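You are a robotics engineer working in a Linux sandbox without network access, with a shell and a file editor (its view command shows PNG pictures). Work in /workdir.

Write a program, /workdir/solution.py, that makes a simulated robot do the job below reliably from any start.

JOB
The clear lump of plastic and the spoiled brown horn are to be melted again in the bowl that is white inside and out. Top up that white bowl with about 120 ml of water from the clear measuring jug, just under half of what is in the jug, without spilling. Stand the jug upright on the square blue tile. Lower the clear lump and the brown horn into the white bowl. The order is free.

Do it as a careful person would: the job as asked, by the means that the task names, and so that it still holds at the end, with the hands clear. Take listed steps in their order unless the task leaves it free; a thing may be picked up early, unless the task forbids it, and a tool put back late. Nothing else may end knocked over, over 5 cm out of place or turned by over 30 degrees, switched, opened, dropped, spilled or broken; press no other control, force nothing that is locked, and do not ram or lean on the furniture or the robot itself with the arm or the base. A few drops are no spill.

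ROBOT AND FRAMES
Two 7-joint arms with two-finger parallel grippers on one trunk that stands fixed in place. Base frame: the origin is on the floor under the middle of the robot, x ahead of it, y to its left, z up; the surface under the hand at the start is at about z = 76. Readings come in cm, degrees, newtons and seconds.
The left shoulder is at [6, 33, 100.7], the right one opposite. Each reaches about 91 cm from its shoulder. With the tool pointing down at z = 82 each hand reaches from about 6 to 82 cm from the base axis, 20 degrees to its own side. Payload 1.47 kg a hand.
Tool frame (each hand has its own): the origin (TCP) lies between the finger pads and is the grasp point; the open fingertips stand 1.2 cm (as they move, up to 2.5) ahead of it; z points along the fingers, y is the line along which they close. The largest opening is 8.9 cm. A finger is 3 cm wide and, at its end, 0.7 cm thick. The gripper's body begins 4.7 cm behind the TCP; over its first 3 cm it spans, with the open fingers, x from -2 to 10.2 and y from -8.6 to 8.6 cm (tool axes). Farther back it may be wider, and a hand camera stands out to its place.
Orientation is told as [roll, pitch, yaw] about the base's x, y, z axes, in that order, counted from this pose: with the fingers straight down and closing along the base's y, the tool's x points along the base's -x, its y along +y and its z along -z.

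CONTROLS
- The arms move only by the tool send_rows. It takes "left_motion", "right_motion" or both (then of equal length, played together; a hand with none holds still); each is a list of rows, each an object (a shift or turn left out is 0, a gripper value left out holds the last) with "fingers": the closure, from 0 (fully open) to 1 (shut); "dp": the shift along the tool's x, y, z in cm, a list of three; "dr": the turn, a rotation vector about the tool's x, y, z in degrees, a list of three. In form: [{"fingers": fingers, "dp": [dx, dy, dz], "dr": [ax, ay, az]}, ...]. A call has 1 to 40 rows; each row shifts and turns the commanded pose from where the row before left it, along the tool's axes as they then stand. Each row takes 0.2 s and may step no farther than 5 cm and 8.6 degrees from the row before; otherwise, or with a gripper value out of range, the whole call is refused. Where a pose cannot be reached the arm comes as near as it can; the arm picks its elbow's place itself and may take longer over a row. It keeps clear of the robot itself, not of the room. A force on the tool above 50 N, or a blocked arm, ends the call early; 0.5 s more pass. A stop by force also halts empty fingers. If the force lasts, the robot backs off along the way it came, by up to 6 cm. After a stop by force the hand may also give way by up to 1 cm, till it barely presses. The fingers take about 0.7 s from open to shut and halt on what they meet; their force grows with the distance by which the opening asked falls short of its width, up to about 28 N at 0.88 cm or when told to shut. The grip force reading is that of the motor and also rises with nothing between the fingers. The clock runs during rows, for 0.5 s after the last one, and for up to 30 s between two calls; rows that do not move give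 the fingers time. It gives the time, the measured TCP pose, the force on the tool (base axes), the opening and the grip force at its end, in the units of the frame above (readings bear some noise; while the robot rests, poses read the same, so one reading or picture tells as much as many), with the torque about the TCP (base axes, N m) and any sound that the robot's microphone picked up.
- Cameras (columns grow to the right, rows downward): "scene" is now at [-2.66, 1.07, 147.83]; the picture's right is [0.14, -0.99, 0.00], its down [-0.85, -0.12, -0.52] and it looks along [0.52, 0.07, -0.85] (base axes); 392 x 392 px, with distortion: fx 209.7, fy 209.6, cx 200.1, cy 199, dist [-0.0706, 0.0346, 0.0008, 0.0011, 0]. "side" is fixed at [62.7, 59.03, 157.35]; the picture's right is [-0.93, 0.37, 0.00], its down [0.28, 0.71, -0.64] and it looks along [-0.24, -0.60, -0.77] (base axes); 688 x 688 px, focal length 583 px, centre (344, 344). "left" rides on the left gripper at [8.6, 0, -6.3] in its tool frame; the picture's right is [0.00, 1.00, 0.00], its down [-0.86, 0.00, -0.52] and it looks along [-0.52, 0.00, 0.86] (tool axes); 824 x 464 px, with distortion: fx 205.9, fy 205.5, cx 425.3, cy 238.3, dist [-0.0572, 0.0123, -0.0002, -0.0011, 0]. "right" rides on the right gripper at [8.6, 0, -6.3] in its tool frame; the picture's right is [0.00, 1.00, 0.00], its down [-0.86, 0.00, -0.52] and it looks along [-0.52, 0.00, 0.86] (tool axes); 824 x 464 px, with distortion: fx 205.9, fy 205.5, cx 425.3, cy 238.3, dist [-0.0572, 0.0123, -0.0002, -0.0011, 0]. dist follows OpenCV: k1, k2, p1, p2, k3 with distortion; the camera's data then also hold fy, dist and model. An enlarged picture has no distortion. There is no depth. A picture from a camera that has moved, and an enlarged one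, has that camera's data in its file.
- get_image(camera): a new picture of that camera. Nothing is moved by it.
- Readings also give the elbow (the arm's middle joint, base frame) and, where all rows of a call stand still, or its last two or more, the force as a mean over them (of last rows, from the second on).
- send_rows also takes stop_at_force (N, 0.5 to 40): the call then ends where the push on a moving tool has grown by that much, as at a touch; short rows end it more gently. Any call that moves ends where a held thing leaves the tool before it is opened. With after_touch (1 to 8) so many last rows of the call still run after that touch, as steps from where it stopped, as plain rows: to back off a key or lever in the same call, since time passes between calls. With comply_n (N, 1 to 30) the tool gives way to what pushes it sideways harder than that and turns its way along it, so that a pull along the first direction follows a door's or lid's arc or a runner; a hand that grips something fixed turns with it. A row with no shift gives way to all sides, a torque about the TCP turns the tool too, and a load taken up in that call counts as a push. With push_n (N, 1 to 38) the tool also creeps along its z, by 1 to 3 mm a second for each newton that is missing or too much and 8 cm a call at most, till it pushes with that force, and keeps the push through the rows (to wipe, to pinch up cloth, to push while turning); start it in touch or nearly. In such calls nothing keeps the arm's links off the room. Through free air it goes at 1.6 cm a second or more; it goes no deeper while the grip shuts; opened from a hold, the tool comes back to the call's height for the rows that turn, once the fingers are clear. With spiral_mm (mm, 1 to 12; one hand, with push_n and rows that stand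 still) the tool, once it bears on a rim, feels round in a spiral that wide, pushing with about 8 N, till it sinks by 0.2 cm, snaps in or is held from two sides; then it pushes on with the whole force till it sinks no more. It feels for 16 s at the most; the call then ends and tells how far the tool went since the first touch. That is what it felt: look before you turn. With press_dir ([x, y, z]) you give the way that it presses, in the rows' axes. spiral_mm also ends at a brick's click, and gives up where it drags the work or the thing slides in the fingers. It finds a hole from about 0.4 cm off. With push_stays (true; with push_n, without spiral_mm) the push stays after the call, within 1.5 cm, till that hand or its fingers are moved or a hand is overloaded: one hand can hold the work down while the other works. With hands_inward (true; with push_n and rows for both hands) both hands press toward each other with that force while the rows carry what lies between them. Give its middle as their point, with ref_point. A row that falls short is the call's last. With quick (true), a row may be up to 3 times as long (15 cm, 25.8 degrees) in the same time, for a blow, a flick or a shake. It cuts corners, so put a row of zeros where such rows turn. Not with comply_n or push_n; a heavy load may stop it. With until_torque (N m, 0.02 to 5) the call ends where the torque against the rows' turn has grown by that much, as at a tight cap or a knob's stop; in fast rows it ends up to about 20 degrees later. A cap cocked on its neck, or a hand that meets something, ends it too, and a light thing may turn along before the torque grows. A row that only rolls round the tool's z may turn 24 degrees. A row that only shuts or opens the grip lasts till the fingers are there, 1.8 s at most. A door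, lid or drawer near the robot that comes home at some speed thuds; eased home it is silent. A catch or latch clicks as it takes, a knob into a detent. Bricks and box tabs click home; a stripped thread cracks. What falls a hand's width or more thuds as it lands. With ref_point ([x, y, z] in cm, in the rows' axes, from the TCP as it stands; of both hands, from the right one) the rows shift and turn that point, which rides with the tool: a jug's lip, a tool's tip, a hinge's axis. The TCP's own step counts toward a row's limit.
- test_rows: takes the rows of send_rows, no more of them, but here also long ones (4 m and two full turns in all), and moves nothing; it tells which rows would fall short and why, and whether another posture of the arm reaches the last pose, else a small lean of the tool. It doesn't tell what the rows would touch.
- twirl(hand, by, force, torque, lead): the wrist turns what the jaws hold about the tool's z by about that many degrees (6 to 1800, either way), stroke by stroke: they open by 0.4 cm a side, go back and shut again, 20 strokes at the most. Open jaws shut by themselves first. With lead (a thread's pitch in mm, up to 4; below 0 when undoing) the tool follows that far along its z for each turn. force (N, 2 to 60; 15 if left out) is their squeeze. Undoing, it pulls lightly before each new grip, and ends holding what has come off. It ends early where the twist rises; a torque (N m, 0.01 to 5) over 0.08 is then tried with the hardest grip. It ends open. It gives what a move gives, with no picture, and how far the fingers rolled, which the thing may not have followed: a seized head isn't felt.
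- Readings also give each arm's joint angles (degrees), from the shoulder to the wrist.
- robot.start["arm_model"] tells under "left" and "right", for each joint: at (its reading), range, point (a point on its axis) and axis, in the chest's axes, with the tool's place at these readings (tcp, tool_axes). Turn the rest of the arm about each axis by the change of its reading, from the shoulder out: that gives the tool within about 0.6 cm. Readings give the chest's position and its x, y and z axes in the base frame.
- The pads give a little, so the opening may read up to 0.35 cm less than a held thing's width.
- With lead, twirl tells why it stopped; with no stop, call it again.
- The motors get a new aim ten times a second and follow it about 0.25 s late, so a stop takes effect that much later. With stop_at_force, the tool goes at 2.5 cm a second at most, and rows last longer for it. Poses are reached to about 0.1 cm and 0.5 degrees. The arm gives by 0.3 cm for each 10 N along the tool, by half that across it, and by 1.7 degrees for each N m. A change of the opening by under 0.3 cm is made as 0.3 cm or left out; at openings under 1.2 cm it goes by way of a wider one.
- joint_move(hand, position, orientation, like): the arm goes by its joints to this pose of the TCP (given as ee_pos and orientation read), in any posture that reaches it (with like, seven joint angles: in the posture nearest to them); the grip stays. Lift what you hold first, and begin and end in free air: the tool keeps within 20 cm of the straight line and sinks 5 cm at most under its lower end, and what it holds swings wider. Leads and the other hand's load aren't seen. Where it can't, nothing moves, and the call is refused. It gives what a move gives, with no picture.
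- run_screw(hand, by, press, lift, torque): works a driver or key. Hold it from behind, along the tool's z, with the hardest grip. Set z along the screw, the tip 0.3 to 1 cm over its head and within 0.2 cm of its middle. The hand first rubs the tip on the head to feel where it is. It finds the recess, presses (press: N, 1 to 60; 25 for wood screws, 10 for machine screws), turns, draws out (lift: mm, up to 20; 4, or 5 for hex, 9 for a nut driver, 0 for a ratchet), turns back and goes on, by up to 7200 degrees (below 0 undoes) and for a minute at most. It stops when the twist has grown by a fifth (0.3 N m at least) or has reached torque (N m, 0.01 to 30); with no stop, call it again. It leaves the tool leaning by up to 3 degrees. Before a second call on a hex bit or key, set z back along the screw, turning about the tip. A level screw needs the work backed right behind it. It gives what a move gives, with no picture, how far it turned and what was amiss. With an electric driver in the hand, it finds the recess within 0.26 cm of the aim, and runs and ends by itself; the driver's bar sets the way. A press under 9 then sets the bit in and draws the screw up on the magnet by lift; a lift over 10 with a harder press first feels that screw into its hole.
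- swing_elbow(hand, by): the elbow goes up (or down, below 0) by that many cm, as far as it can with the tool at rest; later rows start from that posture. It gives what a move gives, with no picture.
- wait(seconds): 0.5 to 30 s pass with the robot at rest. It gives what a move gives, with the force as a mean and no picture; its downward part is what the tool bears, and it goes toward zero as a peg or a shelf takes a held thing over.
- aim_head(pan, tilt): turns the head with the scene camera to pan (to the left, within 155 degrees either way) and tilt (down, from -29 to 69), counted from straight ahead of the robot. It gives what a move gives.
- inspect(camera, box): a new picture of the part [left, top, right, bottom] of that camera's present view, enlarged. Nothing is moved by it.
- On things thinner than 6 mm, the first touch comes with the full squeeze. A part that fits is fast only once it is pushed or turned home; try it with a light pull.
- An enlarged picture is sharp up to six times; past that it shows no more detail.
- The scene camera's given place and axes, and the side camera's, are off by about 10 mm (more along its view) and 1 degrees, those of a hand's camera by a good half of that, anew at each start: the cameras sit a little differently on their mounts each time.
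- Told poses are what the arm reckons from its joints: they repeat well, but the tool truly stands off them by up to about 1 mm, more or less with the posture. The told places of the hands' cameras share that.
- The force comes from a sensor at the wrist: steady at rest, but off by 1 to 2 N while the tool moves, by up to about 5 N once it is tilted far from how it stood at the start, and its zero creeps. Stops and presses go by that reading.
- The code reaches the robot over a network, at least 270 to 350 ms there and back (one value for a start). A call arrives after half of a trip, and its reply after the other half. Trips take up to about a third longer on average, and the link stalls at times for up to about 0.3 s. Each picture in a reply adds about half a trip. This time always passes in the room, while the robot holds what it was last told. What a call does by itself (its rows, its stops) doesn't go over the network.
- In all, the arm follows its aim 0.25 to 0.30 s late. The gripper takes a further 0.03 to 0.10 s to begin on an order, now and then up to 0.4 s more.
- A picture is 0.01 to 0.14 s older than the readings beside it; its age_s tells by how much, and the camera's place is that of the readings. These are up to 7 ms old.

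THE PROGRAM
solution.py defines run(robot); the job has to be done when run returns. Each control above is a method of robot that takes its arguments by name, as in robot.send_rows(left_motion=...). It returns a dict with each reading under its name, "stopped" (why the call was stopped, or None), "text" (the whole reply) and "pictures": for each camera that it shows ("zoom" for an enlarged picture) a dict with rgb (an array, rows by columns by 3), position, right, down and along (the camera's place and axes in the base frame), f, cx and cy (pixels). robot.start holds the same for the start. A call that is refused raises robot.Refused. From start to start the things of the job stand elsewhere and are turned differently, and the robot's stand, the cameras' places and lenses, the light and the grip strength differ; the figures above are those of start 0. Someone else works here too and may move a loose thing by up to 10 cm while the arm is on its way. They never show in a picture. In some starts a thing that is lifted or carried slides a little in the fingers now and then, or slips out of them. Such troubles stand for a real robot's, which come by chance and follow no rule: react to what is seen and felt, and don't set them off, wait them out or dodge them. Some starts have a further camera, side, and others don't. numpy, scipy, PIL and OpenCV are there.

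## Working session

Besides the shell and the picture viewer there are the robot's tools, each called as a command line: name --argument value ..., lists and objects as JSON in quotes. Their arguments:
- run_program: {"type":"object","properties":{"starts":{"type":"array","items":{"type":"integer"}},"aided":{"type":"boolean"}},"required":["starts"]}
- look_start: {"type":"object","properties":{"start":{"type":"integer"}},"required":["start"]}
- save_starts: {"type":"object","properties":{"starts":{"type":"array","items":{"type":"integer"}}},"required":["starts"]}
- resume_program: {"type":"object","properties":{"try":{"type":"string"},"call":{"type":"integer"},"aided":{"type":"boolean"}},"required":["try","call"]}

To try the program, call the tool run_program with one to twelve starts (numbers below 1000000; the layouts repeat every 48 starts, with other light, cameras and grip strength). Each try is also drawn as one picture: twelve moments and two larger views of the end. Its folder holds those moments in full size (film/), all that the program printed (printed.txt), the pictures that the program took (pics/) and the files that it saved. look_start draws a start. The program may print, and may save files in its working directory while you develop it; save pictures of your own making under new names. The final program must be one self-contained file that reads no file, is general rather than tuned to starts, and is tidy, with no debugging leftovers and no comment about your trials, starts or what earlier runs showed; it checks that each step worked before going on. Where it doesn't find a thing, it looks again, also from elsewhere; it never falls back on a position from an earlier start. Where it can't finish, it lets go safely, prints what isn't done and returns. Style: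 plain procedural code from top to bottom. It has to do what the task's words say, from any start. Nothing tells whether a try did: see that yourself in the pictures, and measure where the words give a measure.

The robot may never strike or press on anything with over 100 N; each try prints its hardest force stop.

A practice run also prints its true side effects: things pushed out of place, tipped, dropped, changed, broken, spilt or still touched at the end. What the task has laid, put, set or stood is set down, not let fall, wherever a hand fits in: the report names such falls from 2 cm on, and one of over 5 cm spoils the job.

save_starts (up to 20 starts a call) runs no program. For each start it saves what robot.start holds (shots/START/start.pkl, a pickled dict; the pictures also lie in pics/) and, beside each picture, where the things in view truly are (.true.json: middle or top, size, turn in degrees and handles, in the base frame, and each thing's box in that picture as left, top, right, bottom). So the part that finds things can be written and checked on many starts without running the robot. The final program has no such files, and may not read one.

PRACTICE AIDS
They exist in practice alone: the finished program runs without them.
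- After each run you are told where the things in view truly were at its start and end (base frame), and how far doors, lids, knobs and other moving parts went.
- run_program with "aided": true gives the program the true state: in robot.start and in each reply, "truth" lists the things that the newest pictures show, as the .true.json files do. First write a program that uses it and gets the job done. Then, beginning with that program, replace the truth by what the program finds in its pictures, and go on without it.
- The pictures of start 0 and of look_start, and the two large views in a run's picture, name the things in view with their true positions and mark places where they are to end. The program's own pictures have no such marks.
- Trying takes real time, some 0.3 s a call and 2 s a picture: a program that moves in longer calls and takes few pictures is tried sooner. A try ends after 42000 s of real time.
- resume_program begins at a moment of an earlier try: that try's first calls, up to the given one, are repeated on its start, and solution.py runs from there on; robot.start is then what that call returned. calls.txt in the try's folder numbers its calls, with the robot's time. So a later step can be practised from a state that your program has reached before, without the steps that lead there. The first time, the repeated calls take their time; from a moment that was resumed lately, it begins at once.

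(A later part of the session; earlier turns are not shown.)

```bash
cd /workdir && cat > tab.py <<'E'
import json,glob,pickle,os
for s in sorted(int(x) for x in os.listdir('shots')):
    d=pickle.load(open(f'shots/{s}/start.pkl','rb'))
    T={}
    for f in glob.glob(f'shots/{s}/pics/*.true.json'):
        for t in json.load(open(f))['things']:
            if 'centre' in t: T[t['name']]=t
    print(s, list(d['pictures']), d['left_ee_pos'], d['right_ee_pos'], d['head pan, tilt'], d['chest position'])
    for n in sorted(T):
        t=T[n]
        print('    ',n,{k:v for k,v in t.items() if k not in('name','box')})
E
python3 tab.py | head -150
```

```text
0 ['scene', 'right', 'left', 'side'] [34.06, 19.39, 113.1] [38.52, -7.22, 111.63] [8.1, 58.6] [-0.02, -0.01, 100.71]
     ceramic tile {'centre': [40.0, -23.0, 76.3], 'size': [15.0, 15.0, 0.7], 'yaw': -90.0, 'tilt': 0, 'foot_top_z': [76.0, 76.7]}
     green bowl {'centre': [65.7, -2.0, 79.3], 'size': [15.2, 15.2, 6.1], 'yaw': -90.0, 'tilt': 0, 'foot_top_z': [76.3, 82.4]}
     measuring jug {'centre': [35.9, 27.2, 83.2], 'size': [17.3, 12.0, 14.5], 'yaw': 47.0, 'tilt': 0, 'foot_top_z': [76.0, 90.5], 'handles': [[41.3, 33.1, 84.0]]}
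     painted horn {'centre': [39.8, -11.7, 79.2], 'size': [3.9, 4.2, 6.4], 'yaw': -91.0, 'tilt': 0, 'foot_top_z': [76.0, 82.4]}
     plastic lump {'centre': [41.5, 5.0, 76.5], 'corners': [[46.4, 4.5, 76.3], [38.6, 7.4, 76.3], [37.6, 3.2, 76.4], [46.3, 3.6, 76.3]], 'top_z': 77.3}
     white bowl {'centre': [68.3, 18.8, 79.3], 'size': [15.1, 15.1, 6.1], 'yaw': -58.0, 'tilt': 0, 'foot_top_z': [76.3, 82.4]}
1 ['scene', 'right', 'left', 'side'] [38.32, 25.89, 105.47] [37.17, -12.25, 115.69] [13.9, 48.6] [-0.01, 0.01, 100.71]
     ceramic tile {'centre': [40.0, -28.0, 76.3], 'size': [15.0, 15.0, 0.7], 'yaw': -90.0, 'tilt': 0, 'foot_top_z': [76.0, 76.7]}
     checked tea towel {'centre': [65.3, 43.3, 77.1], 'corners': [[76.3, 35.1, 77.1], [75.8, 53.0, 77.5], [53.9, 51.7, 76.3], [55.3, 33.8, 77.3]], 'top_z': 79.5, 'own_corners': [[53.9, 51.7, 76.3], [53.7, 50.7, 76.9], [53.1, 50.1, 77.5], [55.0, 52.0, 77.8]], 'lies_open': 0.26}
     measuring jug {'centre': [33.2, 43.7, 83.2], 'size': [17.3, 12.0, 14.5], 'yaw': -8.0, 'tilt': 0, 'foot_top_z': [76.0, 90.5], 'handles': [[41.1, 42.5, 84.0]]}
     painted horn {'centre': [36.2, -13.8, 79.2], 'size': [3.9, 4.2, 6.4], 'yaw': 79.0, 'tilt': 0, 'foot_top_z': [76.0, 82.4]}
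     plastic lump {'centre': [41.5, 0.0, 76.5], 'corners': [[46.4, -0.5, 76.3], [38.6, 2.4, 76.3], [37.6, -1.8, 76.4], [46.3, -1.4, 76.3]], 'top_z': 77.3}
     white bowl {'centre': [65.5, 18.8, 79.3], 'size': [15.1, 15.1, 6.1], 'yaw': 32.0, 'tilt': 0, 'foot_top_z': [76.3, 82.4]}
2 ['scene', 'right', 'left', 'side'] [36.23, 14.87, 114.14] [38.11, -8.94, 112.29] [-1.2, 53.8] [-0.0, -0.0, 100.71]
     ceramic tile {'centre': [40.0, -28.0, 76.3], 'size': [15.0, 15.0, 0.7], 'yaw': -90.0, 'tilt': 0, 'foot_top_z': [76.0, 76.7]}
     green bowl {'centre': [65.7, -7.0, 79.3], 'size': [15.2, 15.2, 6.1], 'yaw': -90.0, 'tilt': 0, 'foot_top_z': [76.3, 82.4]}
     measuring jug {'centre': [32.6, 11.8, 83.2], 'size': [17.3, 12.0, 14.5], 'yaw': -87.0, 'tilt': 0, 'foot_top_z': [76.0, 90.5], 'handles': [[33.0, 3.8, 84.0]]}
     painted horn {'centre': [35.9, -7.6, 79.2], 'size': [3.9, 4.2, 6.4], 'yaw': 154.0, 'tilt': 0, 'foot_top_z': [76.0, 82.4]}
     plastic lump {'centre': [41.5, 0.0, 76.5], 'corners': [[46.4, -0.5, 76.3], [38.6, 2.4, 76.3], [37.6, -1.8, 76.4], [46.3, -1.4, 76.3]], 'top_z': 77.3}
     white bowl {'centre': [70.2, 16.1, 79.3], 'size': [15.1, 15.1, 6.1], 'yaw': -173.0, 'tilt': 0, 'foot_top_z': [76.3, 82.4]}
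3 ['scene', 'right', 'left', 'side'] [40.6, 22.13, 109.5] [38.05, -9.35, 112.16] [7.1, 51.4] [0.02, 0.0, 100.71]
     ceramic tile {'centre': [40.0, -28.0, 76.3], 'size': [15.0, 15.0, 0.7], 'yaw': -90.0, 'tilt': 0, 'foot_top_z': [76.0, 76.7]}
     green bowl {'centre': [65.7, -7.0, 79.3], 'size': [15.2, 15.2, 6.1], 'yaw': -90.0, 'tilt': 0, 'foot_top_z': [76.3, 82.4]}
     measuring jug {'centre': [40.2, 32.3, 83.2], 'size': [17.3, 12.0, 14.5], 'yaw': -59.0, 'tilt': 0, 'foot_top_z': [76.0, 90.5], 'handles': [[44.3, 25.4, 84.0]]}
     painted horn {'centre': [26.9, -8.6, 79.2], 'size': [3.9, 4.2, 6.4], 'yaw': -43.0, 'tilt': 0, 'foot_top_z': [76.0, 82.4]}
     plastic lump {'centre': [41.5, 0.0, 76.5], 'corners': [[46.4, -0.5, 76.3], [38.6, 2.4, 76.3], [37.6, -1.8, 76.4], [46.3, -1.4, 76.3]], 'top_z': 77.3}
     white bowl {'centre': [70.2, 14.9, 79.3], 'size': [15.1, 15.1, 6.1], 'yaw': 177.0, 'tilt': 0, 'foot_top_z': [76.3, 82.4]}
4 ['scene', 'right', 'left', 'side'] [37.71, 26.88, 109.89] [38.49, -7.18, 111.12] [16.7, 53.2] [0.01, -0.01, 100.69]
     ceramic tile {'centre': [40.0, -23.0, 76.3], 'size': [15.0, 15.0, 0.7], 'yaw': -90.0, 'tilt': 0, 'foot_top_z': [76.0, 76.7]}
     green bowl {'centre': [65.7, -2.0, 79.3], 'size': [15.2, 15.2, 6.1], 'yaw': -90.0, 'tilt': 0, 'foot_top_z': [76.3, 82.4]}
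     measuring jug {'centre': [40.9, 45.7, 83.2], 'size': [17.3, 12.0, 14.5], 'yaw': -127.0, 'tilt': 0, 'foot_top_z': [76.0, 90.5], 'handles': [[36.1, 39.3, 84.0]]}
     painted horn {'centre': [28.3, -18.4, 79.2], 'size': [3.9, 4.2, 6.4], 'yaw': 89.0, 'tilt': 0, 'foot_top_z': [76.0, 82.4]}
     plastic lump {'centre': [41.5, 5.0, 76.5], 'corners': [[46.4, 4.5, 76.3], [38.6, 7.4, 76.3], [37.6, 3.2, 76.4], [46.3, 3.6, 76.3]], 'top_z': 77.3}
     white bowl {'centre': [59.0, 22.5, 79.3], 'size': [15.1, 15.1, 6.1], 'yaw': 6.0, 'tilt': 0, 'foot_top_z': [76.3, 82.4]}
5 ['scene', 'right', 'left', 'side'] [39.0, 25.11, 111.27] [35.97, -15.46, 114.27] [-4.4, 54.6] [0.02, -0.02, 100.69]
     ceramic tile {'centre': [40.0, -28.0, 76.3], 'size': [15.0, 15.0, 0.7], 'yaw': -90.0, 'tilt': 0, 'foot_top_z': [76.0, 76.7]}
     measuring jug {'centre': [43.9, 24.8, 83.2], 'size': [17.3, 12.0, 14.5], 'yaw': -98.0, 'tilt': 0, 'foot_top_z': [76.0, 90.5], 'handles': [[42.7, 16.9, 84.0]]}
     painted horn {'centre': [36.7, -10.6, 79.2], 'size': [3.9, 4.2, 6.4], 'yaw': -22.0, 'tilt': 0, 'foot_top_z': [76.0, 82.4]}
     plastic lump {'centre': [41.5, 0.0, 76.5], 'corners': [[46.4, -0.5, 76.3], [38.6, 2.4, 76.3], [37.6, -1.8, 76.4], [46.3, -1.4, 76.3]], 'top_z': 77.3}
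     white bowl {'centre': [76.5, 16.5, 79.3], 'size': [15.1, 15.1, 6.1], 'yaw': 172.0, 'tilt': 0, 'foot_top_z': [76.3, 82.4]}
6 ['scene', 'right', 'left', 'side'] [40.9, 21.87, 114.86] [37.38, -11.73, 108.23] [5.6, 57.7] [0.01, -0.0, 100.69]
     ceramic tile {'centre': [45.0, -28.0, 76.3], 'size': [15.0, 15.0, 0.7], 'yaw': -90.0, 'tilt': 0, 'foot_top_z': [76.0, 76.7]}
     green bowl {'centre': [70.7, -7.0, 79.3], 'size': [15.2, 15.2, 6.1], 'yaw': -90.0, 'tilt': 0, 'foot_top_z': [76.3, 82.4]}
     measuring jug {'centre': [36.5, 29.7, 83.2], 'size': [17.3, 12.0, 14.5], 'yaw': -129.0, 'tilt': 0, 'foot_top_z': [76.0, 90.5], 'handles': [[31.5, 23.4, 84.0]]}
     painted horn {'centre': [32.5, -18.8, 79.2], 'size': [3.9, 4.2, 6.4], 'yaw': -35.0, 'tilt': 0, 'foot_top_z': [76.0, 82.4]}
     plastic lump {'centre': [46.5, 0.0, 76.5], 'corners': [[51.4, -0.5, 76.3], [43.6, 2.4, 76.3], [42.6, -1.8, 76.4], [51.3, -1.4, 76.3]], 'top_z': 77.3}
     white bowl {'centre': [75.5, 18.7, 79.3], 'size': [15.1, 15.1, 6.1], 'yaw': -88.0, 'tilt': 0, 'foot_top_z': [76.3, 82.4]}
7 ['scene', 'right', 'left', 'side'] [37.25, 12.25, 109.05] [35.24, -16.98, 112.07] [3.9, 53.0] [0.0, -0.01, 100.71]
     ceramic tile {'centre': [35.0, -33.0, 76.3], 'size': [15.0, 15.0, 0.7], 'yaw': -90.0, 'tilt': 0, 'foot_top_z': [76.0, 76.7]}
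     green bowl {'centre': [60.7, -12.0, 79.3], 'size': [15.2, 15.2, 6.1], 'yaw': -90.0, 'tilt': 0, 'foot_top_z': [76.3, 82.4]}
     measuring jug {'centre': [30.5, 27.0, 83.2], 'size': [17.3, 12.0, 14.5], 'yaw': 71.0, 'tilt': 0, 'foot_top_z': [76.0, 90.5], 'handles': [[33.0, 34.6, 84.0]]}
     painted horn {'centre': [29.6, -20.0, 79.2], 'size': [3.9, 4.2, 6.4], 'yaw': -67.0, 'tilt': 0, 'foot_top_z': [76.0, 82.4]}
     plastic lump {'centre': [36.5, -5.0, 76.5], 'corners': [[41.4, -5.5, 76.3], [33.6, -2.6, 76.3], [32.6, -6.8, 76.4], [41.3, -6.4, 76.3]], 'top_z': 77.3}
     white bowl {'centre': [62.4, 9.5, 79.3], 'size': [15.1, 15.1, 6.1], 'yaw': -114.0, 'tilt': 0, 'foot_top_z': [76.3, 82.4]}
8 ['scene', 'right', 'left', 'side'] [38.11, 26.22, 112.77] [38.82, -5.28, 112.93] [6.4, 53.4] [0.01, 0.01, 100.7]
     ceramic tile {'centre': [35.0, -23.0, 76.3], 'size': [15.0, 15.0, 0.7], 'yaw': -90.0, 'tilt': 0, 'foot_top_z': [76.0, 76.7]}
     green bowl {'centre': [60.7, -2.0, 79.3], 'size': [15.2, 15.2, 6.1], 'yaw': -90.0, 'tilt': 0, 'foot_top_z': [76.3, 82.4]}
     measuring jug {'centre': [28.0, 28.4, 83.2], 'size': [17.3, 12.0, 14.5], 'yaw': 11.0, 'tilt': 0, 'foot_top_z': [76.0, 90.5], 'handles': [[35.9, 29.9, 84.0]]}
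     painted horn {'centre': [27.4, 5.8, 79.2], 'size': [3.9, 4.2, 6.4], 'yaw': 81.0, 'tilt': 0, 'foot_top_z': [76.0, 82.4]}
     plastic lump {'centre': [36.5, 5.0, 76.5], 'corners': [[41.4, 4.5, 76.3], [33.6, 7.4, 76.3], [32.6, 3.2, 76.4], [41.3, 3.6, 76.3]], 'top_z': 77.3}
     white bowl {'centre': [54.0, 25.8, 79.3], 'size': [15.1, 15.1, 6.1], 'yaw': 38.0, 'tilt': 0, 'foot_top_z': [76.3, 82.4]}
9 ['scene', 'right', 'left', 'side'] [38.02, 26.41, 107.32] [37.39, -11.78, 115.92] [11.3, 63.5] [-0.02, 0.01, 100.71]
     ceramic tile {'centre': [35.0, -28.0, 76.3], 'size': [15.0, 15.0, 0.7], 'yaw': -90.0, 'tilt': 0, 'foot_top_z': [76.0, 76.7]}
     checked tea towel {'centre': [60.3, 43.3, 77.1], 'corners': [[71.3, 35.1, 77.1], [70.8, 53.0, 77.5], [48.9, 51.7, 76.3], [50.3, 33.8, 77.3]], 'top_z': 79.5, 'own_corners': [[48.9, 51.7, 76.3], [48.7, 50.7, 76.9], [48.1, 50.1, 77.5], [50.0, 52.0, 77.8]], 'lies_open': 0.26}
     green bowl {'centre': [60.7, -7.0, 79.3], 'size': [15.2, 15.2, 6.1], 'yaw': -90.0, 'tilt': 0, 'foot_top_z': [76.3, 82.4]}
     measuring jug {'centre': [27.2, 33.8, 83.2], 'size': [17.3, 12.0, 14.5], 'yaw': -29.0, 'tilt': 0, 'foot_top_z': [76.0, 90.5], 'handles': [[34.2, 29.9, 84.0]]}
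     painted horn {'centre': [22.2, -16.1, 79.2], 'size': [3.9, 4.2, 6.4], 'yaw': 166.0, 'tilt': 0, 'foot_top_z': [76.0, 82.4]}
     plastic lump {'centre': [36.5, 0.0, 76.5], 'corners': [[41.4, -0.5, 76.3], [33.6, 2.4, 76.3], [32.6, -1.8, 76.4], [41.3, -1.4, 76.3]], 'top_z': 77.3}
     white bowl {'centre': [59.0, 15.9, 79.3], 'size': [15.1, 15.1, 6.1], 'yaw': 27.0, 'tilt': 0, 'foot_top_z': [76.3, 82.4]}
10 ['scene', 'right', 'left', 'side'] [33.2, 20.86, 112.49] [38.43, -7.29, 113.6] [4.4, 53.6] [0.01, 0.01, 100.73]
     ceramic tile {'centre': [35.0, -23.0, 76.3], 'size': [15.0, 15.0, 0.7], 'yaw': -90.0, 'tilt': 0, 'foot_top_z': [76.0, 76.7]}
     green bowl {'centre': [60.7, -2.0, 79.3], 'size': [15.2, 15.2, 6.1], 'yaw': -90.0, 'tilt': 0, 'foot_top_z': [76.3, 82.4]}
     measuring jug {'centre': [27.9, 23.8, 83.2], 'size': [17.3, 12.0, 14.5], 'yaw': 120.0, 'tilt': 0, 'foot_top_z': [76.0, 90.5], 'handles': [[23.8, 30.7, 84.0]]}
     painted horn {'centre': [42.3, -9.9, 79.2], 'size': [3.9, 4.2, 6.4], 'yaw': 117.0, 'tilt': 0, 'foot_top_z': [76.0, 82.4]}
     plastic lump {'centre': [36.5, 5.0, 76.5], 'corners': [[41.4, 4.5, 76.3], [33.6, 7.4, 76.3], [32.6, 3.2, 76.4], [41.3, 3.6, 76.3]], 'top_z': 77.3}
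     white bowl {'centre': [70.9, 18.2, 79.3], 'size': [15.1, 15.1, 6.1], 'yaw': -148.0, 'tilt': 0, 'foot_top_z': [76.3, 82.4]}
11 ['scene', 'right', 'left', 'side'] [33.2, 20.8, 113.51] [38.19, -8.93, 106.31] [0.5, 59.2] [-0.02, 0.02, 100.7]
     ceramic tile {'centre': [40.0, -28.0, 76.3], 'size': [15.0, 15.0, 0.7], 'yaw': -90.0, 'tilt': 0, 'foot_top_z': [76.0, 76.7]}
     green bowl {'centre': [65.7, -7.0, 79.3], 'size': [15.2, 15.2, 6.1], 'yaw': -90.0, 'tilt': 0, 'foot_top_z': [76.3, 82.4]}
     measuring jug {'centre': [32.4, 24.4, 83.2], 'size': [17.3, 12.0, 14.5], 'yaw': -61.0, 'tilt': 0, 'foot_top_z': [76.0, 90.5], 'handles': [[36.3, 17.4, 84.0]]}
     painted horn {'centre': [46.6, -8.1, 79.2], 'size': [3.9, 4.2, 6.4], 'yaw': -141.0, 'tilt': 0, 'foot_top_z': [76.0, 82.4]}
     plastic lump {'centre': [41.5, 0.0, 76.5], 'corners': [[46.4, -0.5, 76.3], [38.6, 2.4, 76.3], [37.6, -1.8, 76.4], [46.3, -1.4, 76.3]], 'top_z': 77.3}
     white bowl {'centre': [69.0, 16.3, 79.3], 'size': [15.1, 15.1, 6.1], 'yaw': 147.0, 'tilt': 0, 'foot_top_z': [76.3, 82.4]}
12 ['scene', 'right', 'left', 'side'] [34.49, 18.49, 114.56] [37.22, -12.17, 110.55] [2.6, 44.6] [-0.02, -0.01, 100.71]
     ceramic tile {'centre': [35.0, -23.0, 76.3], 'size': [15.0, 15.0, 0.7], 'yaw': -90.0, 'tilt': 0, 'foot_top_z': [76.0, 76.7]}
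     green bowl {'centre': [60.7, -2.0, 79.3], 'size': [15.2, 15.2, 6.1], 'yaw': -90.0, 'tilt': 0, 'foot_top_z': [76.3, 82.4]}
     measuring jug {'centre': [35.0, 25.8, 83.2], 'size': [17.3, 12.0, 14.5], 'yaw': 85.0, 'tilt': 0, 'foot_top_z': [76.0, 90.5], 'handles': [[35.7, 33.9, 84.0]]}
     painted horn {'centre': [47.2, -28.1, 79.2], 'size': [3.9, 4.2, 6.4], 'yaw': 76.0, 'tilt': 0, 'foot_top_z': [76.0, 82.4]}
     plastic lump {'centre': [36.5, 5.0, 76.5], 'corners': [[41.4, 4.5, 76.3], [33.6, 7.4, 76.3], [32.6, 3.2, 76.4], [41.3, 3.6, 76.3]], 'top_z': 77.3}
     white bowl {'centre': [70.2, 16.8, 79.3], 'size': [15.1, 15.1, 6.1], 'yaw': 113.0, 'tilt': 0, 'foot_top_z': [76.3, 82.4]}
13 ['scene', 'right', 'left', 'side'] [35.53, 16.52, 113.74] [41.59, -20.3, 106.2] [-8.0, 51.2] [0.03, -0.01, 100.69]
     ceramic tile {'centre': [40.0, -33.0, 76.3], 'size': [15.0, 15.0, 0.7], 'yaw': -90.0, 'tilt': 0, 'foot_top_z': [76.0, 76.7]}
     green bowl {'centre': [65.7, -12.0, 79.3], 'size': [15.2, 15.2, 6.1], 'yaw': -90.0, 'tilt': 0, 'foot_top_z': [76.3, 82.4]}
     measuring jug {'centre': [38.1, 15.0, 83.2], 'size': [17.3, 12.0, 14.5], 'yaw': 122.0, 'tilt': 0, 'foot_top_z': [76.0, 90.5], 'handles': [[33.8, 21.8, 84.0]]}
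     painted horn {'centre': [36.8, -20.5, 79.2], 'size': [3.9, 4.2, 6.4], 'yaw': 20.0, 'tilt': 0, 'foot_top_z': [76.0, 82.4]}
     plastic lump {'centre': [41.5, -5.0, 76.5], 'corners': [[46.4, -5.5, 76.3], [38.6, -2.6, 76.3], [37.6, -6.8, 76.4], [46.3, -6.4, 76.3]], 'top_z': 77.3}
     white bowl {'centre': [63.8, 13.9, 79.3], 'size': [15.1, 15.1, 6.1], 'yaw': -174.0, 'tilt': 0, 'foot_top_z': [76.3, 82.4]}
14 ['scene', 'right', 'left', 'side'] [34.86, 17.83, 113.08] [36.62, -13.95, 109.31] [5.5, 49.9] [0.02, -0.01, 100.71]
     ceramic tile {'centre': [40.0, -33.0, 76.3], 'size': [15.0, 15.0, 0.7], 'yaw': -90.0, 'tilt': 0, 'foot_top_z': [76.0, 76.7]}
     green bowl {'centre': [65.7, -12.0, 79.3], 'size': [15.2, 15.2, 6.1], 'yaw': -90.0, 'tilt': 0, 'foot_top_z': [76.3, 82.4]}
     measuring jug {'centre': [32.2, 29.6, 83.2], 'size': [17.3, 12.0, 14.5], 'yaw': -59.0, 'tilt': 0, 'foot_top_z': [76.0, 90.5], 'handles': [[36.3, 22.7, 84.0]]}
     painted horn {'centre': [38.6, -12.9, 79.2], 'size': [3.9, 4.2, 6.4], 'yaw': -65.0, 'tilt': 0, 'foot_top_z': [76.0, 82.4]}
     plastic lump {'centre': [41.5, -5.0, 76.5], 'corners': [[46.4, -5.5, 76.3], [38.6, -2.6, 76.3], [37.6, -6.8, 76.4], [46.3, -6.4, 76.3]], 'top_z': 77.3}
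     white bowl {'centre': [63.9, 12.5, 79.3], 'size': [15.1, 15.1, 6.1], 'yaw': 54.0, 'tilt': 0, 'foot_top_z': [76.3, 82.4]}
15 ['scene', 'right', 'left', 'side'] [43.4, 16.14, 106.05] [35.86, -15.81, 110.94] [1.2, 46.2] [-0.01, 0.0, 100.69]
     ceramic tile {'centre': [45.0, -33.0, 76.3], 'size': [15.0, 15.0, 0.7], 'yaw': -90.0, 'tilt': 0, 'foot_top_z': [76.0, 76.7]}
     measuring jug {'centre': [40.4, 23.9, 83.2], 'size': [17.3, 12.0, 14.5], 'yaw': -28.0, 'tilt': 0, 'foot_top_z': [76.0, 90.5], 'handles': [[47.5, 20.1, 84.0]]}
     painted horn {'centre': [44.4, -19.0, 79.2], 'size': [3.9, 4.2, 6.4], 'yaw': -94.0, 'tilt': 0, 'foot_top_z': [76.0, 82.4]}
     plastic lump {'centre': [46.5, -5.0, 76.5], 'corners': [[51.4, -5.5, 76.3], [43.6, -2.6, 76.3], [42.6, -6.8, 76.4], [51.3, -6.4, 76.3]], 'top_z': 77.3}
     white bowl {'centre': [73.1, 7.8, 79.3], 'size': [15.1, 15.1, 6.1], 'yaw': -45.0, 'tilt': 0, 'foot_top_z': [76.3, 82.4]}
16 ['scene', 'right', 'left', 'side'] [38.06, 26.3, 112.6] [44.6, -12.37, 105.97] [9.0, 51.7] [-0.01, 0.01, 100.69]
     ceramic tile {'centre': [45.0, -28.0, 76.3], 'size': [15.0, 15.0, 0.7], 'yaw': -90.0, 'tilt': 0, 'foot_top_z': [76.0, 76.7]}
     green bowl {'centre': [70.7, -7.0, 79.3], 'size': [15.2, 15.2, 6.1], 'yaw': -90.0, 'tilt': 0, 'foot_top_z': [76.3, 82.4]}
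     measuring jug {'centre': [42.3, 39.6, 83.2], 'size': [17.3, 12.0, 14.5], 'yaw': -3.0, 'tilt': 0, 'foot_top_z': [76.0, 90.5], 'handles': [[50.3, 39.1, 84.0]]}
     painted horn {'centre': [50.7, -7.5, 79.2], 'size': [3.9, 4.2, 6.4], 'yaw': -98.0, 'tilt': 0, 'foot_top_z': [76.0, 82.4]}
     plastic lump {'centre': [46.5, 0.0, 76.5], 'corners': [[51.4, -0.5, 76.3], [43.6, 2.4, 76.3], [42.6, -1.8, 76.4], [51.3, -1.4, 76.3]], 'top_z': 77.3}
     white bowl {'centre': [79.0, 18.9, 79.3], 'size': [15.1, 15.1, 6.1], 'yaw': 92.0, 'tilt': 0, 'foot_top_z': [76.3, 82.4]}
17 ['scene', 'right', 'left', 'side'] [36.18, 14.93, 109.67] [36.72, -13.61, 111.48] [2.9, 53.0] [-0.0, -0.01, 100.71]
     ceramic tile {'centre': [40.0, -23.0, 76.3], 'size': [15.0, 15.0, 0.7], 'yaw': -90.0, 'tilt': 0, 'foot_top_z': [76.0, 76.7]}
     measuring jug {'centre': [33.1, 22.8, 83.2], 'size': [17.3, 12.0, 14.5], 'yaw': -98.0, 'tilt': 0, 'foot_top_z': [76.0, 90.5], 'handles': [[31.9, 14.9, 84.0]]}
     painted horn {'centre': [51.6, -28.1, 79.2], 'size': [3.9, 4.2, 6.4], 'yaw': 37.0, 'tilt': 0, 'foot_top_z': [76.0, 82.4]}
     plastic lump {'centre': [41.5, 5.0, 76.5], 'corners': [[46.4, 4.5, 76.3], [38.6, 7.4, 76.3], [37.6, 3.2, 76.4], [46.3, 3.6, 76.3]], 'top_z': 77.3}
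     white bowl {'centre': [71.1, 17.2, 79.3], 'size': [15.1, 15.1, 6.1], 'yaw': 91.0, 'tilt': 0, 'foot_top_z': [76.3, 82.4]}
18 ['scene', 'right', 'left', 'side'] [42.78, 17.68, 105.44] [37.65, -10.7, 109.65] [-4.8, 44.4] [-0.02, -0.02, 100.71]
     ceramic tile {'centre': [40.0, -33.0, 76.3], 'size': [15.0, 15.0, 0.7], 'yaw': -90.0, 'tilt': 0, 'foot_top_z': [76.0, 76.7]}
     checked tea towel {'centre': [65.3, 38.3, 77.1], 'corners': [[76.3, 30.1, 77.1], [75.8, 48.0, 77.5], [53.9, 46.7, 76.3], [55.3, 28.8, 77.3]], 'top_z': 79.5, 'own_corners': [[53.9, 46.7, 76.3], [53.7, 45.7, 76.9], [53.1, 45.1, 77.5], [55.0, 47.0, 77.8]], 'lies_open': 0.26}
     green bowl {'centre': [65.7, -12.0, 79.3], 'size': [15.2, 15.2, 6.1], 'yaw': -90.0, 'tilt': 0, 'foot_top_z': [76.3, 82.4]}
     measuring jug {'centre': [42.3, 26.6, 83.2], 'size': [17.3, 12.0, 14.5], 'yaw': -176.0, 'tilt': 0, 'foot_top_z': [76.0, 90.5], 'handles': [[34.3, 26.0, 84.0]]}
     painted horn {'centre': [29.3, -7.2, 79.2], 'size': [3.9, 4.2, 6.4], 'yaw': 163.0, 'tilt': 0, 'foot_top_z': [76.0, 82.4]}
     plastic lump {'centre': [41.5, -5.0, 76.5], 'corners': [[46.4, -5.5, 76.3], [38.6, -2.6, 76.3], [37.6, -6.8, 76.4], [46.3, -6.4, 76.3]], 'top_z': 77.3}
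     white bowl {'centre': [77.3, 13.1, 79.3], 'size': [15.1, 15.1, 6.1], 'yaw': -14.0, 'tilt': 0, 'foot_top_z': [76.3, 82.4]}
19 ['scene', 'right', 'left', 'side'] [34.74, 18.12, 110.08] [36.64, -13.79, 109.05] [6.5, 50.0] [0.01, 0.0, 100.7]
     ceramic tile {'centre': [40.0, -28.0, 76.3], 'size': [15.0, 15.0, 0.7], 'yaw': -90.0, 'tilt': 0, 'foot_top_z': [76.0, 76.7]}
     green bowl {'centre': [65.7, -7.0, 79.3], 'size': [15.2, 15.2, 6.1], 'yaw': -90.0, 'tilt': 0, 'foot_top_z': [76.3, 82.4]}
     measuring jug {'centre': [37.4, 19.4, 83.2], 'size': [17.3, 12.0, 14.5], 'yaw': -39.0, 'tilt': 0, 'foot_top_z': [76.0, 90.5], 'handles': [[43.7, 14.4, 84.0]]}
     painted horn {'centre': [27.5, -27.5, 79.2], 'size': [3.9, 4.2, 6.4], 'yaw': 1.0, 'tilt': 0, 'foot_top_z': [76.0, 82.4]}
     plastic lump {'centre': [41.5, 0.0, 76.5], 'corners': [[46.4, -0.5, 76.3], [38.6, 2.4, 76.3], [37.6, -1.8, 76.4], [46.3, -1.4, 76.3]], 'top_z': 77.3}
     white bowl {'centre': [61.1, 16.0, 79.3], 'size': [15.1, 15.1, 6.1], 'yaw': -43.0, 'tilt': 0, 'foot_top_z': [76.3, 82.4]}
20 ['scene', 'right', 'left', 'side'] [37.73, 26.85, 112.2] [38.65, -5.87, 108.85] [10.5, 52.1] [0.01, 0.01, 100.69]
     ceramic tile {'centre': [40.0, -28.0, 76.3], 'size': [15.0, 15.0, 0.7], 'yaw': -90.0, 'tilt': 0, 'foot_top_z': [76.0, 76.7]}
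     green bowl {'centre': [65.7, -7.0, 79.3], 'size': [15.2, 15.2, 6.1], 'yaw': -90.0, 'tilt': 0, 'foot_top_z': [76.3, 82.4]}
     measuring jug {'centre': [39.0, 42.3, 83.2], 'size': [17.3, 12.0, 14.5], 'yaw': 7.0, 'tilt': 0, 'foot_top_z': [76.0, 90.5], 'handles': [[46.9, 43.3, 84.0]]}
     painted horn {'centre': [39.5, -10.9, 79.2], 'size': [3.9, 4.2, 6.4], 'yaw': -105.0, 'tilt': 0, 'foot_top_z': [76.0, 82.4]}
     plastic lump {'centre': [41.5, 0.0, 76.5], 'corners': [[46.4, -0.5, 76.3], [38.6, 2.4, 76.3], [37.6, -1.8, 76.4], [46.3, -1.4, 76.3]], 'top_z': 77.3}
     white bowl {'centre': [60.6, 19.8, 79.3], 'size': [15.1, 15.1, 6.1], 'yaw': -68.0, 'tilt': 0, 'foot_top_z': [76.3, 82.4]}
21 ['scene', 'right', 'left', 'side'] [34.1, 19.25, 114.75] [36.71, -13.58, 109.41] [-9.0, 53.7] [0.01, 0.01, 100.71]
     ceramic tile {'centre': [35.0, -28.0, 76.3], 'size': [15.0, 15.0, 0.7], 'yaw': -90.0, 'tilt': 0, 'foot_top_z': [76.0, 76.7]}
     green bowl {'centre': [60.7, -7.0, 79.3], 'size': [15.2, 15.2, 6.1], 'yaw': -90.0, 'tilt': 0, 'foot_top_z': [76.3, 82.4]}
     measuring jug {'centre': [26.0, 4.6, 83.2], 'size': [17.3, 12.0, 14.5], 'yaw': 87.0, 'tilt': 0, 'foot_top_z': [76.0, 90.5], 'handles': [[26.3, 12.6, 84.0]]}Traceback (most recent call last):
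  File "/workdir/tab.py", line 11, in <module>
    print('    ',n,{k:v for k,v in t.items() if k not in('name','box')})
    ~~~~~^^^^^^^^^^^^^^^^^^^^^^^^^^^^^^^^^^^^^^^^^^^^^^^^^^^^^^^^^^^^^^^
BrokenPipeError: [Errno 32] Broken pipe
```

```bash
cd /workdir && cat > tab.py <<'E'
import json,glob,pickle,os,sys
def truth(s):
    T={}
    for f in glob.glob(f'/workdir/shots/{s}/pics/*.true.json'):
        for t in json.load(open(f))['things']:
            if 'centre' in t: T[t['name']]=t
    return T
if __name__=='__main__':
  for s in sorted(int(x) for x in os.listdir('shots')):
    if len(sys.argv)>1 and s<int(sys.argv[1]): continue
    d=pickle.load(open(f'shots/{s}/start.pkl','rb'))
    T=truth(s)
    g=lambda n: (T[n]['centre'][:2]+[T[n].get('yaw')]) if n in T else None
    print(s,'side' in d['pictures'],'jug',g('measuring jug'),'bowl',g('white bowl')[:2],'horn',g('painted horn'),'lump',g('plastic lump')[:2],'tile',g('ceramic tile')[:2])
E
python3 tab.py 21
python3 - <<'E'
from PIL import Image
im=Image.new('RGB',(688*3,688*2))
for i,s in enumerate([1,2,4,8,12,21]):
    im.paste(Image.open(f'/workdir/shots/{s}/pics/000_side.png'),((i%3)*688,(i//3)*688))
im.resize((1548,1032)).save('/tmp/a.png')
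E
```

```text
21 True jug [26.0, 4.6, 87.0] bowl [67.3, 18.6] horn [29.0, -16.2, 34.0] lump [36.5, 0.0] tile [35.0, -28.0]
22 True jug [34.0, 20.0, 95.0] bowl [64.7, 19.8] horn [43.4, 5.6, -126.0] lump [41.5, 0.0] tile [40.0, -28.0]
23 True jug [41.4, 38.0, -10.0] bowl [74.6, 12.3] horn [31.8, 0.7, 127.0] lump [41.5, 0.0] tile [40.0, -28.0]
24 True jug [36.0, 40.4, -22.0] bowl [77.9, 12.8] horn [28.5, 0.6, 97.0] lump [41.5, 0.0] tile [40.0, -28.0]
25 True jug [35.0, 14.4, -75.0] bowl [59.4, 6.0] horn [43.7, -15.4, -91.0] lump [41.5, -5.0] tile [40.0, -33.0]
26 True jug [27.0, 23.7, -57.0] bowl [54.3, 20.1] horn [23.8, -27.2, 77.0] lump [36.5, 0.0] tile [35.0, -28.0]
27 True jug [37.9, 11.6, -180.0] bowl [78.3, 15.1] horn [46.2, -9.6, 46.0] lump [46.5, 0.0] tile [45.0, -28.0]
28 True jug [29.0, 34.2, 83.0] bowl [62.0, 17.1] horn [23.7, -21.9, 1.0] lump [36.5, -5.0] tile [35.0, -33.0]
29 True jug [32.5, 36.4, 33.0] bowl [66.5, 22.3] horn [42.0, 9.8, -133.0] lump [36.5, 0.0] tile [35.0, -28.0]
30 True jug [34.9, 19.9, 127.0] bowl [75.4, 20.7] horn [51.4, -33.5, -102.0] lump [41.5, 0.0] tile [40.0, -28.0]
31 True jug [30.0, 18.9, 82.0] bowl [72.4, 13.2] horn [30.9, -15.7, 96.0] lump [41.5, -5.0] tile [40.0, -33.0]
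32 True jug [41.2, 24.7, 117.0] bowl [76.4, 8.6] horn [32.5, -1.4, 166.0] lump [41.5, -5.0] tile [40.0, -33.0]
33 True jug [30.3, 13.3, -142.0] bowl [69.1, 14.8] horn [21.8, -24.9, 68.0] lump [36.5, -5.0] tile [35.0, -33.0]
34 True jug [35.5, 40.7, -6.0] bowl [72.8, 16.2] horn [29.2, -12.5, 7.0] lump [36.5, 0.0] tile [35.0, -28.0]
35 True jug [32.8, 25.5, 98.0] bowl [72.9, 26.6] horn [26.0, -9.8, -159.0] lump [41.5, 5.0] tile [40.0, -23.0]
```

View /tmp/a.png

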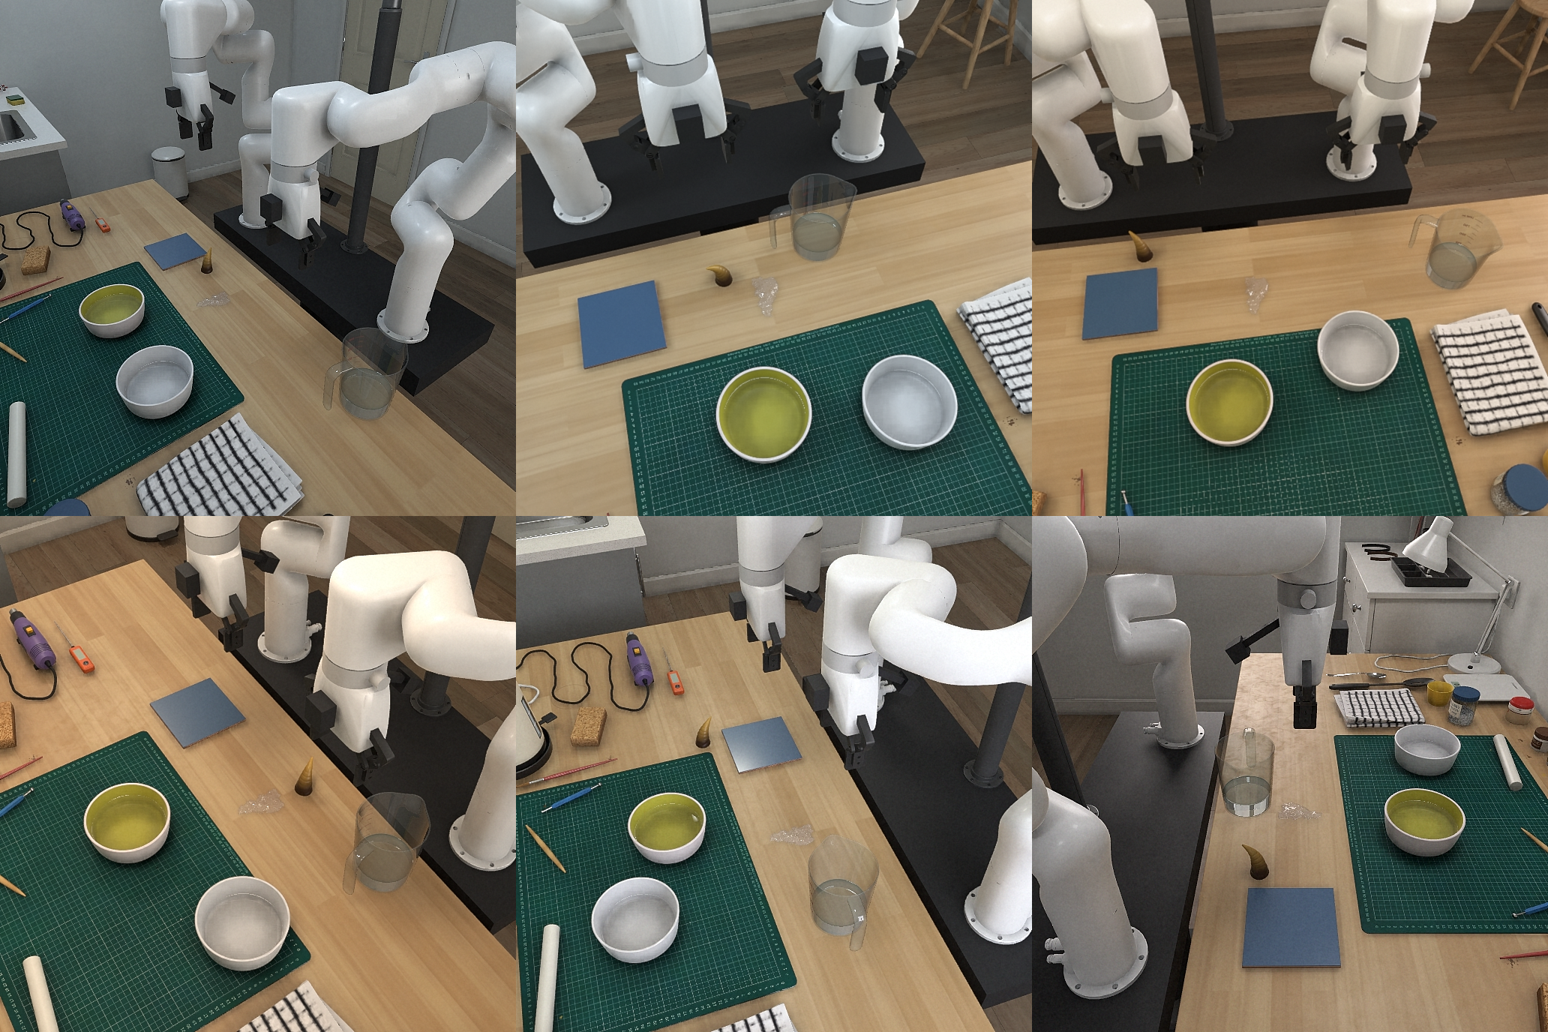

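```bash
mkdir -p /workdir/dev && cd /workdir && cat > dev/lib0.py <<'E'
import numpy as np, cv2, pickle, json
from scipy.spatial.transform import Rotation as Rot
DOWN=np.diag([-1.,1.,-1.])
def rot(axis,deg):
    a=np.asarray(axis,float); return Rot.from_rotvec(a/np.linalg.norm(a)*np.radians(deg)).as_matrix()
def Rz(d): return rot([0,0,1],d)
def Ry(d): return rot([0,1,0],d)
def Rx(d): return rot([1,0,0],d)
def axes(rpy): return Rot.from_euler('xyz',rpy,degrees=True).as_matrix()@DOWN
def rpy(R): return Rot.from_matrix(R@DOWN).as_euler('xyz',degrees=True).tolist()
S={}
def keep(r): S['r']=r; return r
def pose(h): r=S['r']; return np.array(r[h+'_ee_pos'],float),axes(r[h+'_orientation'])
def rows_to(p,R,targets,step=4.0,turn=8.0):
    rows=[]
    for q,Q in targets:
        q=np.asarray(q,float)
        rv=Rot.from_matrix(R.T@Q).as_rotvec(degrees=True)
        n=int(max(1,np.ceil(np.linalg.norm(q-p)/step),np.ceil(np.linalg.norm(rv)/turn)))
        d=(q-p)/n
        for i in range(n):
            rows.append({'dp':(R.T@d).tolist(),'dr':(rv/n).tolist()})
            R=R@Rot.from_rotvec(rv/n,degrees=True).as_matrix()
        p=q
    return rows
def go(robot,h,targets,step=4.0,turn=8.0,fingers=None,**kw):
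    p,R=pose(h)
    rows=rows_to(p,R,targets,step,turn)
    if fingers is not None: rows[0]['fingers']=fingers
    for i in range(0,len(rows),40):
        r=keep(robot.send_rows(**{h+'_motion':rows[i:i+40]},**kw))
        if r['stopped']: print('STOP',r['stopped']); break
    p,R=pose(h); q,Q=targets[-1]
    e=np.linalg.norm(p-q); a=np.degrees(Rot.from_matrix(R.T@Q).magnitude())
    if e>0.4 or a>1.5: print('short',h,np.round(p-q,2),round(a,1))
    return r
def grip(robot,h,f):
    return keep(robot.send_rows(**{h+'_motion':[{'fingers':f}]}))
def tr(r,name):
    for t in r.get('truth',[]):
        if t['name']==name and 'centre' in t: return t
def project(pic,P):
    d=np.asarray(P,float)-pic['position']
    z=d@pic['along']; x=d@pic['right']/z; y=d@pic['down']/z
    if 'dist' in pic:
        k1,k2,p1,p2,k3=pic['dist']; r2=x*x+y*y; g=1+r2*(k1+r2*(k2+r2*k3))
        x,y=x*g+2*p1*x*y+p2*(r2+2*x*x),y*g+p1*(r2+2*y*y)+2*p2*x*y
    return np.stack([pic['cx']+pic['f']*x,pic['cy']+pic.get('fy',pic['f'])*y],-1)
def zoom(robot,cam,pic,P,rad):
    c=project(pic,P); s=rad*pic['f']/(( np.asarray(P)-pic['position'])@pic['along'])
    h,w=pic['rgb'].shape[:2]
    box=[int(max(0,c[0]-s)),int(max(0,c[1]-s)),int(min(w,c[0]+s)),int(min(h,c[1]+s))]
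    return robot.inspect(camera=cam,box=box)
E
cat > dev/e1.py <<'E'
def run(robot):
    r=keep(robot.start)
    print(type(r['truth']), r['truth'][:2])
    J=np.array(tr(r,'measuring jug')['centre']); H=np.array(tr(r,'painted horn')['centre']); L=np.array(tr(r,'plastic lump')['centre']); B=np.array(tr(r,'white bowl')['centre'])
    r=go(robot,'left',[([J[0]+8.6,J[1],104],DOWN)])
    print(r['text']); print(r.keys(), r['pictures'].keys())
    r=robot.get_image(camera='left'); print(r['text']); print(r.keys())
    pic=r['pictures']['left']
    z=zoom(robot,'left',pic,J+[0,0,4],13); print(z['text']); print({k:(v.shape if k=='rgb' else v) for k,v in z['pictures']['zoom'].items()})
    z=zoom(robot,'side',robot.start['pictures']['side'],J,12)
    z=zoom(robot,'scene',robot.start['pictures']['scene'],J,12)
    r=go(robot,'right',[([L[0]+2,L[1]-3,90],DOWN)])
    pic=robot.get_image(camera='right')['pictures']['right']
    zoom(robot,'right',pic,L,7)
    zoom(robot,'side',robot.start['pictures']['side'],L,7)
    zoom(robot,'side',robot.start['pictures']['side'],H,7)
    zoom(robot,'side',robot.start['pictures']['side'],B,10)
    r=robot.wait(seconds=2); print(r['text'])
    print(robot.test_rows(left_motion=[{'dp':[-60,0,0]}])['text'])
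E
cat dev/lib0.py dev/e1.py > solution.py
```

```text
(no output)
```

run_program --starts '[2]' --aided true

```text
start 2: the program ran to its end; ended at 11 s after 13 calls; force stops 0; side effects: none; picture: runs/003_start2/film.png
truly, at the start (base frame, cm): measuring jug middle [32.6, 11.8, 83.2], turned -87.0 degrees; white bowl middle [70.2, 16.1, 79.3], turned -173.0 degrees; ceramic tile top [40.0, -28.0, 76.7], turned -95.0 degrees; plastic lump middle [41.5, 0.0, 76.5]; painted horn middle [35.9, -7.6, 79.2], turned 154.0 degrees; ceramic tile middle [40.0, -28.0, 76.3], turned -90.0 degrees; green bowl middle [65.7, -7.0, 79.3], turned -90.0 degrees
truly, at the end (base frame, cm): measuring jug middle [32.6, 11.8, 83.2], turned -87.0 degrees; white bowl middle [70.2, 16.1, 79.3], turned -173.0 degrees; ceramic tile top [40.0, -28.0, 76.7], turned -95.0 degrees; plastic lump middle [41.5, 0.0, 76.5]; painted horn middle [35.9, -7.6, 79.2], turned 154.0 degrees; green bowl middle [65.7, -7.0, 79.3], turned -90.0 degrees; ceramic tile middle [40.0, -28.0, 76.3], turned -90.0 degrees; cutting mat middle [74.0, 0.5, 76.1], turned -90.0 degrees
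1]
left_force: [0.3, -0.3, 0.2]
left_wrist_torque: [0.04, 0.04, 0.0]
left_gripper_width: 8.87
left_gripper_force: 0.0
left_joint angles: [65.2, -15.5, -30.2, 118.6, -8.0, 75.2, -142.0]
left_elbow: [6.99, 37.22, 130.09]
right_ee_pos: [38.1, -8.94, 112.3]
right_orientation: [0.0, 0.0, 0.0]
right_force: [0.0, 0.3, 0.2]
right_wrist_torque: [-0.04, 0.0, 0.0]
right_gripper_width: 8.87
right_gripper_force: 0.0
right_joint angles: [43.4, -14.1, -5.5, 106.0, -1.4, 88.0, -141.9]
right_elbow: [4.8, -34.8, 130.4]
left joints allow a turn about the tool's z of: [80.0, -320.0]
chest position: [-0.0, 0.01, 100.71]
chest axes: [[1.0, 0.0, 0.0], [0.0, 1.0, -0.0001], [0.0, 0.0001, 1.0]]
head pan, tilt: [-1.2, 53.8]
dict_keys(['stopped', 'text', 't', 'left_ee_pos', 'left_orientation', 'left_force', 'left_wrist_torque', 'left_gripper_width', 'left_gripper_force', 'left_joint angles', 'left_elbow', 'right_ee_pos', 'right_orientation', 'right_force', 'right_wrist_torque', 'right_gripper_width', 'right_gripper_force', 'right_joint angles', 'right_elbow', "left joints allow a turn about the tool's z of", 'chest position', 'chest axes', 'head pan, tilt', 'truth', 'pictures']) dict_keys([])
taken
dict_keys(['stopped', 'text', 'taken', 'truth', 'pictures'])
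1.70 times; it has an f, cx and cy of its own
{'position': array([ 32.58,  11.91, 110.21]), 'right': array([-3.e-04,  1.e+00, -6.e-04]), 'down': array([8.561e-01, 6.000e-04, 5.167e-01]), 'along': array([ 5.167e-01, -3.000e-04, -8.561e-01]), 'f': 351.0, 'cx': 413.9, 'cy': 435.8, 'age_s': 0.043, 'rgb': (460, 824, 3)}
t: 10.7
left_ee_pos: [41.21, 11.81, 103.98]
left_orientation: [0.0, 0.0, 0.0]
left_force: [0.2, -0.1, 0.1]
left_mean force: [0.23, -0.18, 0.03]
left_wrist_torque: [0.02, 0.03, 0.01]
left_gripper_width: 8.87
left_gripper_force: 0.0
left_joint angles: [65.2, -15.5, -30.1, 118.7, -8.0, 74.9, -141.9]
left_elbow: [6.9, 37.2, 130.1]
right_ee_pos: [43.5, -3.04, 90.02]
right_orientation: [0.0, 0.0, 0.0]
right_force: [0.1, 0.3, 0.1]
right_mean force: [0.1, 0.29, 0.14]
right_wrist_torque: [-0.05, 0.02, 0.01]
right_gripper_width: 8.87
right_gripper_force: 0.1
right_joint angles: [42.7, 6.3, -4.1, 120.9, 0.5, 52.8, -141.8]
right_elbow: [12.4, -27.6, 129.19]
chest position: [-0.0, -0.0, 100.71]
chest axes: [[1.0, 0.0, 0.0], [0.0, 1.0, 0.0], [0.0, 0.0, 1.0]]
head pan, tilt: [-1.2, 53.8]
left hand would fall short: row 1 (row 1: the arm is stretched; short by 32.6 cm and 0.0 degrees; no clear posture reaches the last pose from here)
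```

```bash
cd /workdir && ls runs/003_start2 runs/003_start2/pics; cat runs/003_start2/calls.txt | cut -c1-200; cat > dev/mont.py <<'E'
import sys
from PIL import Image, ImageDraw
def mont(files,out,cols=3,w=500):
    ims=[Image.open(f).convert('RGB') for f in files]
    ims=[i.resize((w,int(i.height*w/i.width)),Image.LANCZOS) for i in ims]
    rows=[ims[i:i+cols] for i in range(0,len(ims),cols)]
    H=sum(max(i.height for i in r) for r in rows)
    M=Image.new('RGB',(w*cols,H)); y=0;k=0
    for r in rows:
        for j,i in enumerate(r):
            M.paste(i,(j*w,y)); ImageDraw.Draw(M).text((j*w+3,y+3),'/'.join(files[k].split('/')[-3::2]),fill=(255,0,0)); k+=1
        y+=max(i.height for i in r)
    M.save(out)
if __name__=='__main__':
    mont(sys.argv[3:],'/tmp/a.png',int(sys.argv[1]),int(sys.argv[2]))
E
python3 dev/mont.py 3 520 runs/003_start2/pics/*zoom*.png; python3 -c "
from PIL import Image; import glob
for f in sorted(glob.glob('/workdir/runs/003_start2/pics/*.png')): print(f[-16:],Image.open(f).size)"
```

```text
runs/003_start2:
calls.txt
film
film.png
pics
printed.txt
solution.py

runs/003_start2/pics:
000_left.json
000_left.png
000_right.json
000_right.png
000_scene.json
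000_scene.png
000_side.json
000_side.png
002_left.json
002_left.png
003_zoom.json
003_zoom.png
004_zoom.json
004_zoom.png
005_zoom.json
005_zoom.png
008_right.json
008_right.png
009_zoom.json
009_zoom.png
010_zoom.json
010_zoom.png
011_zoom.json
011_zoom.png
012_zoom.json
012_zoom.png
1 1.4 s send_rows
2 1.7 s get_image
3 2.2 s inspect
4 2.7 s inspect
5 3.2 s inspect
6 5.4 s send_rows
7 5.7 s get_image
8 6.2 s inspect
9 6.7 s inspect
10 7.2 s inspect
11 7.7 s inspect
12 10.7 s wait
13 11.1 s test_rows
ics/000_left.png (824, 464)
cs/000_right.png (824, 464)
cs/000_scene.png (392, 392)
ics/000_side.png (688, 688)
ics/002_left.png (824, 464)
ics/003_zoom.png (824, 460)
ics/004_zoom.png (688, 688)
ics/005_zoom.png (392, 392)
cs/008_right.png (824, 464)
ics/009_zoom.png (824, 460)
ics/010_zoom.png (688, 688)
ics/011_zoom.png (688, 688)
ics/012_zoom.png (688, 688)
```

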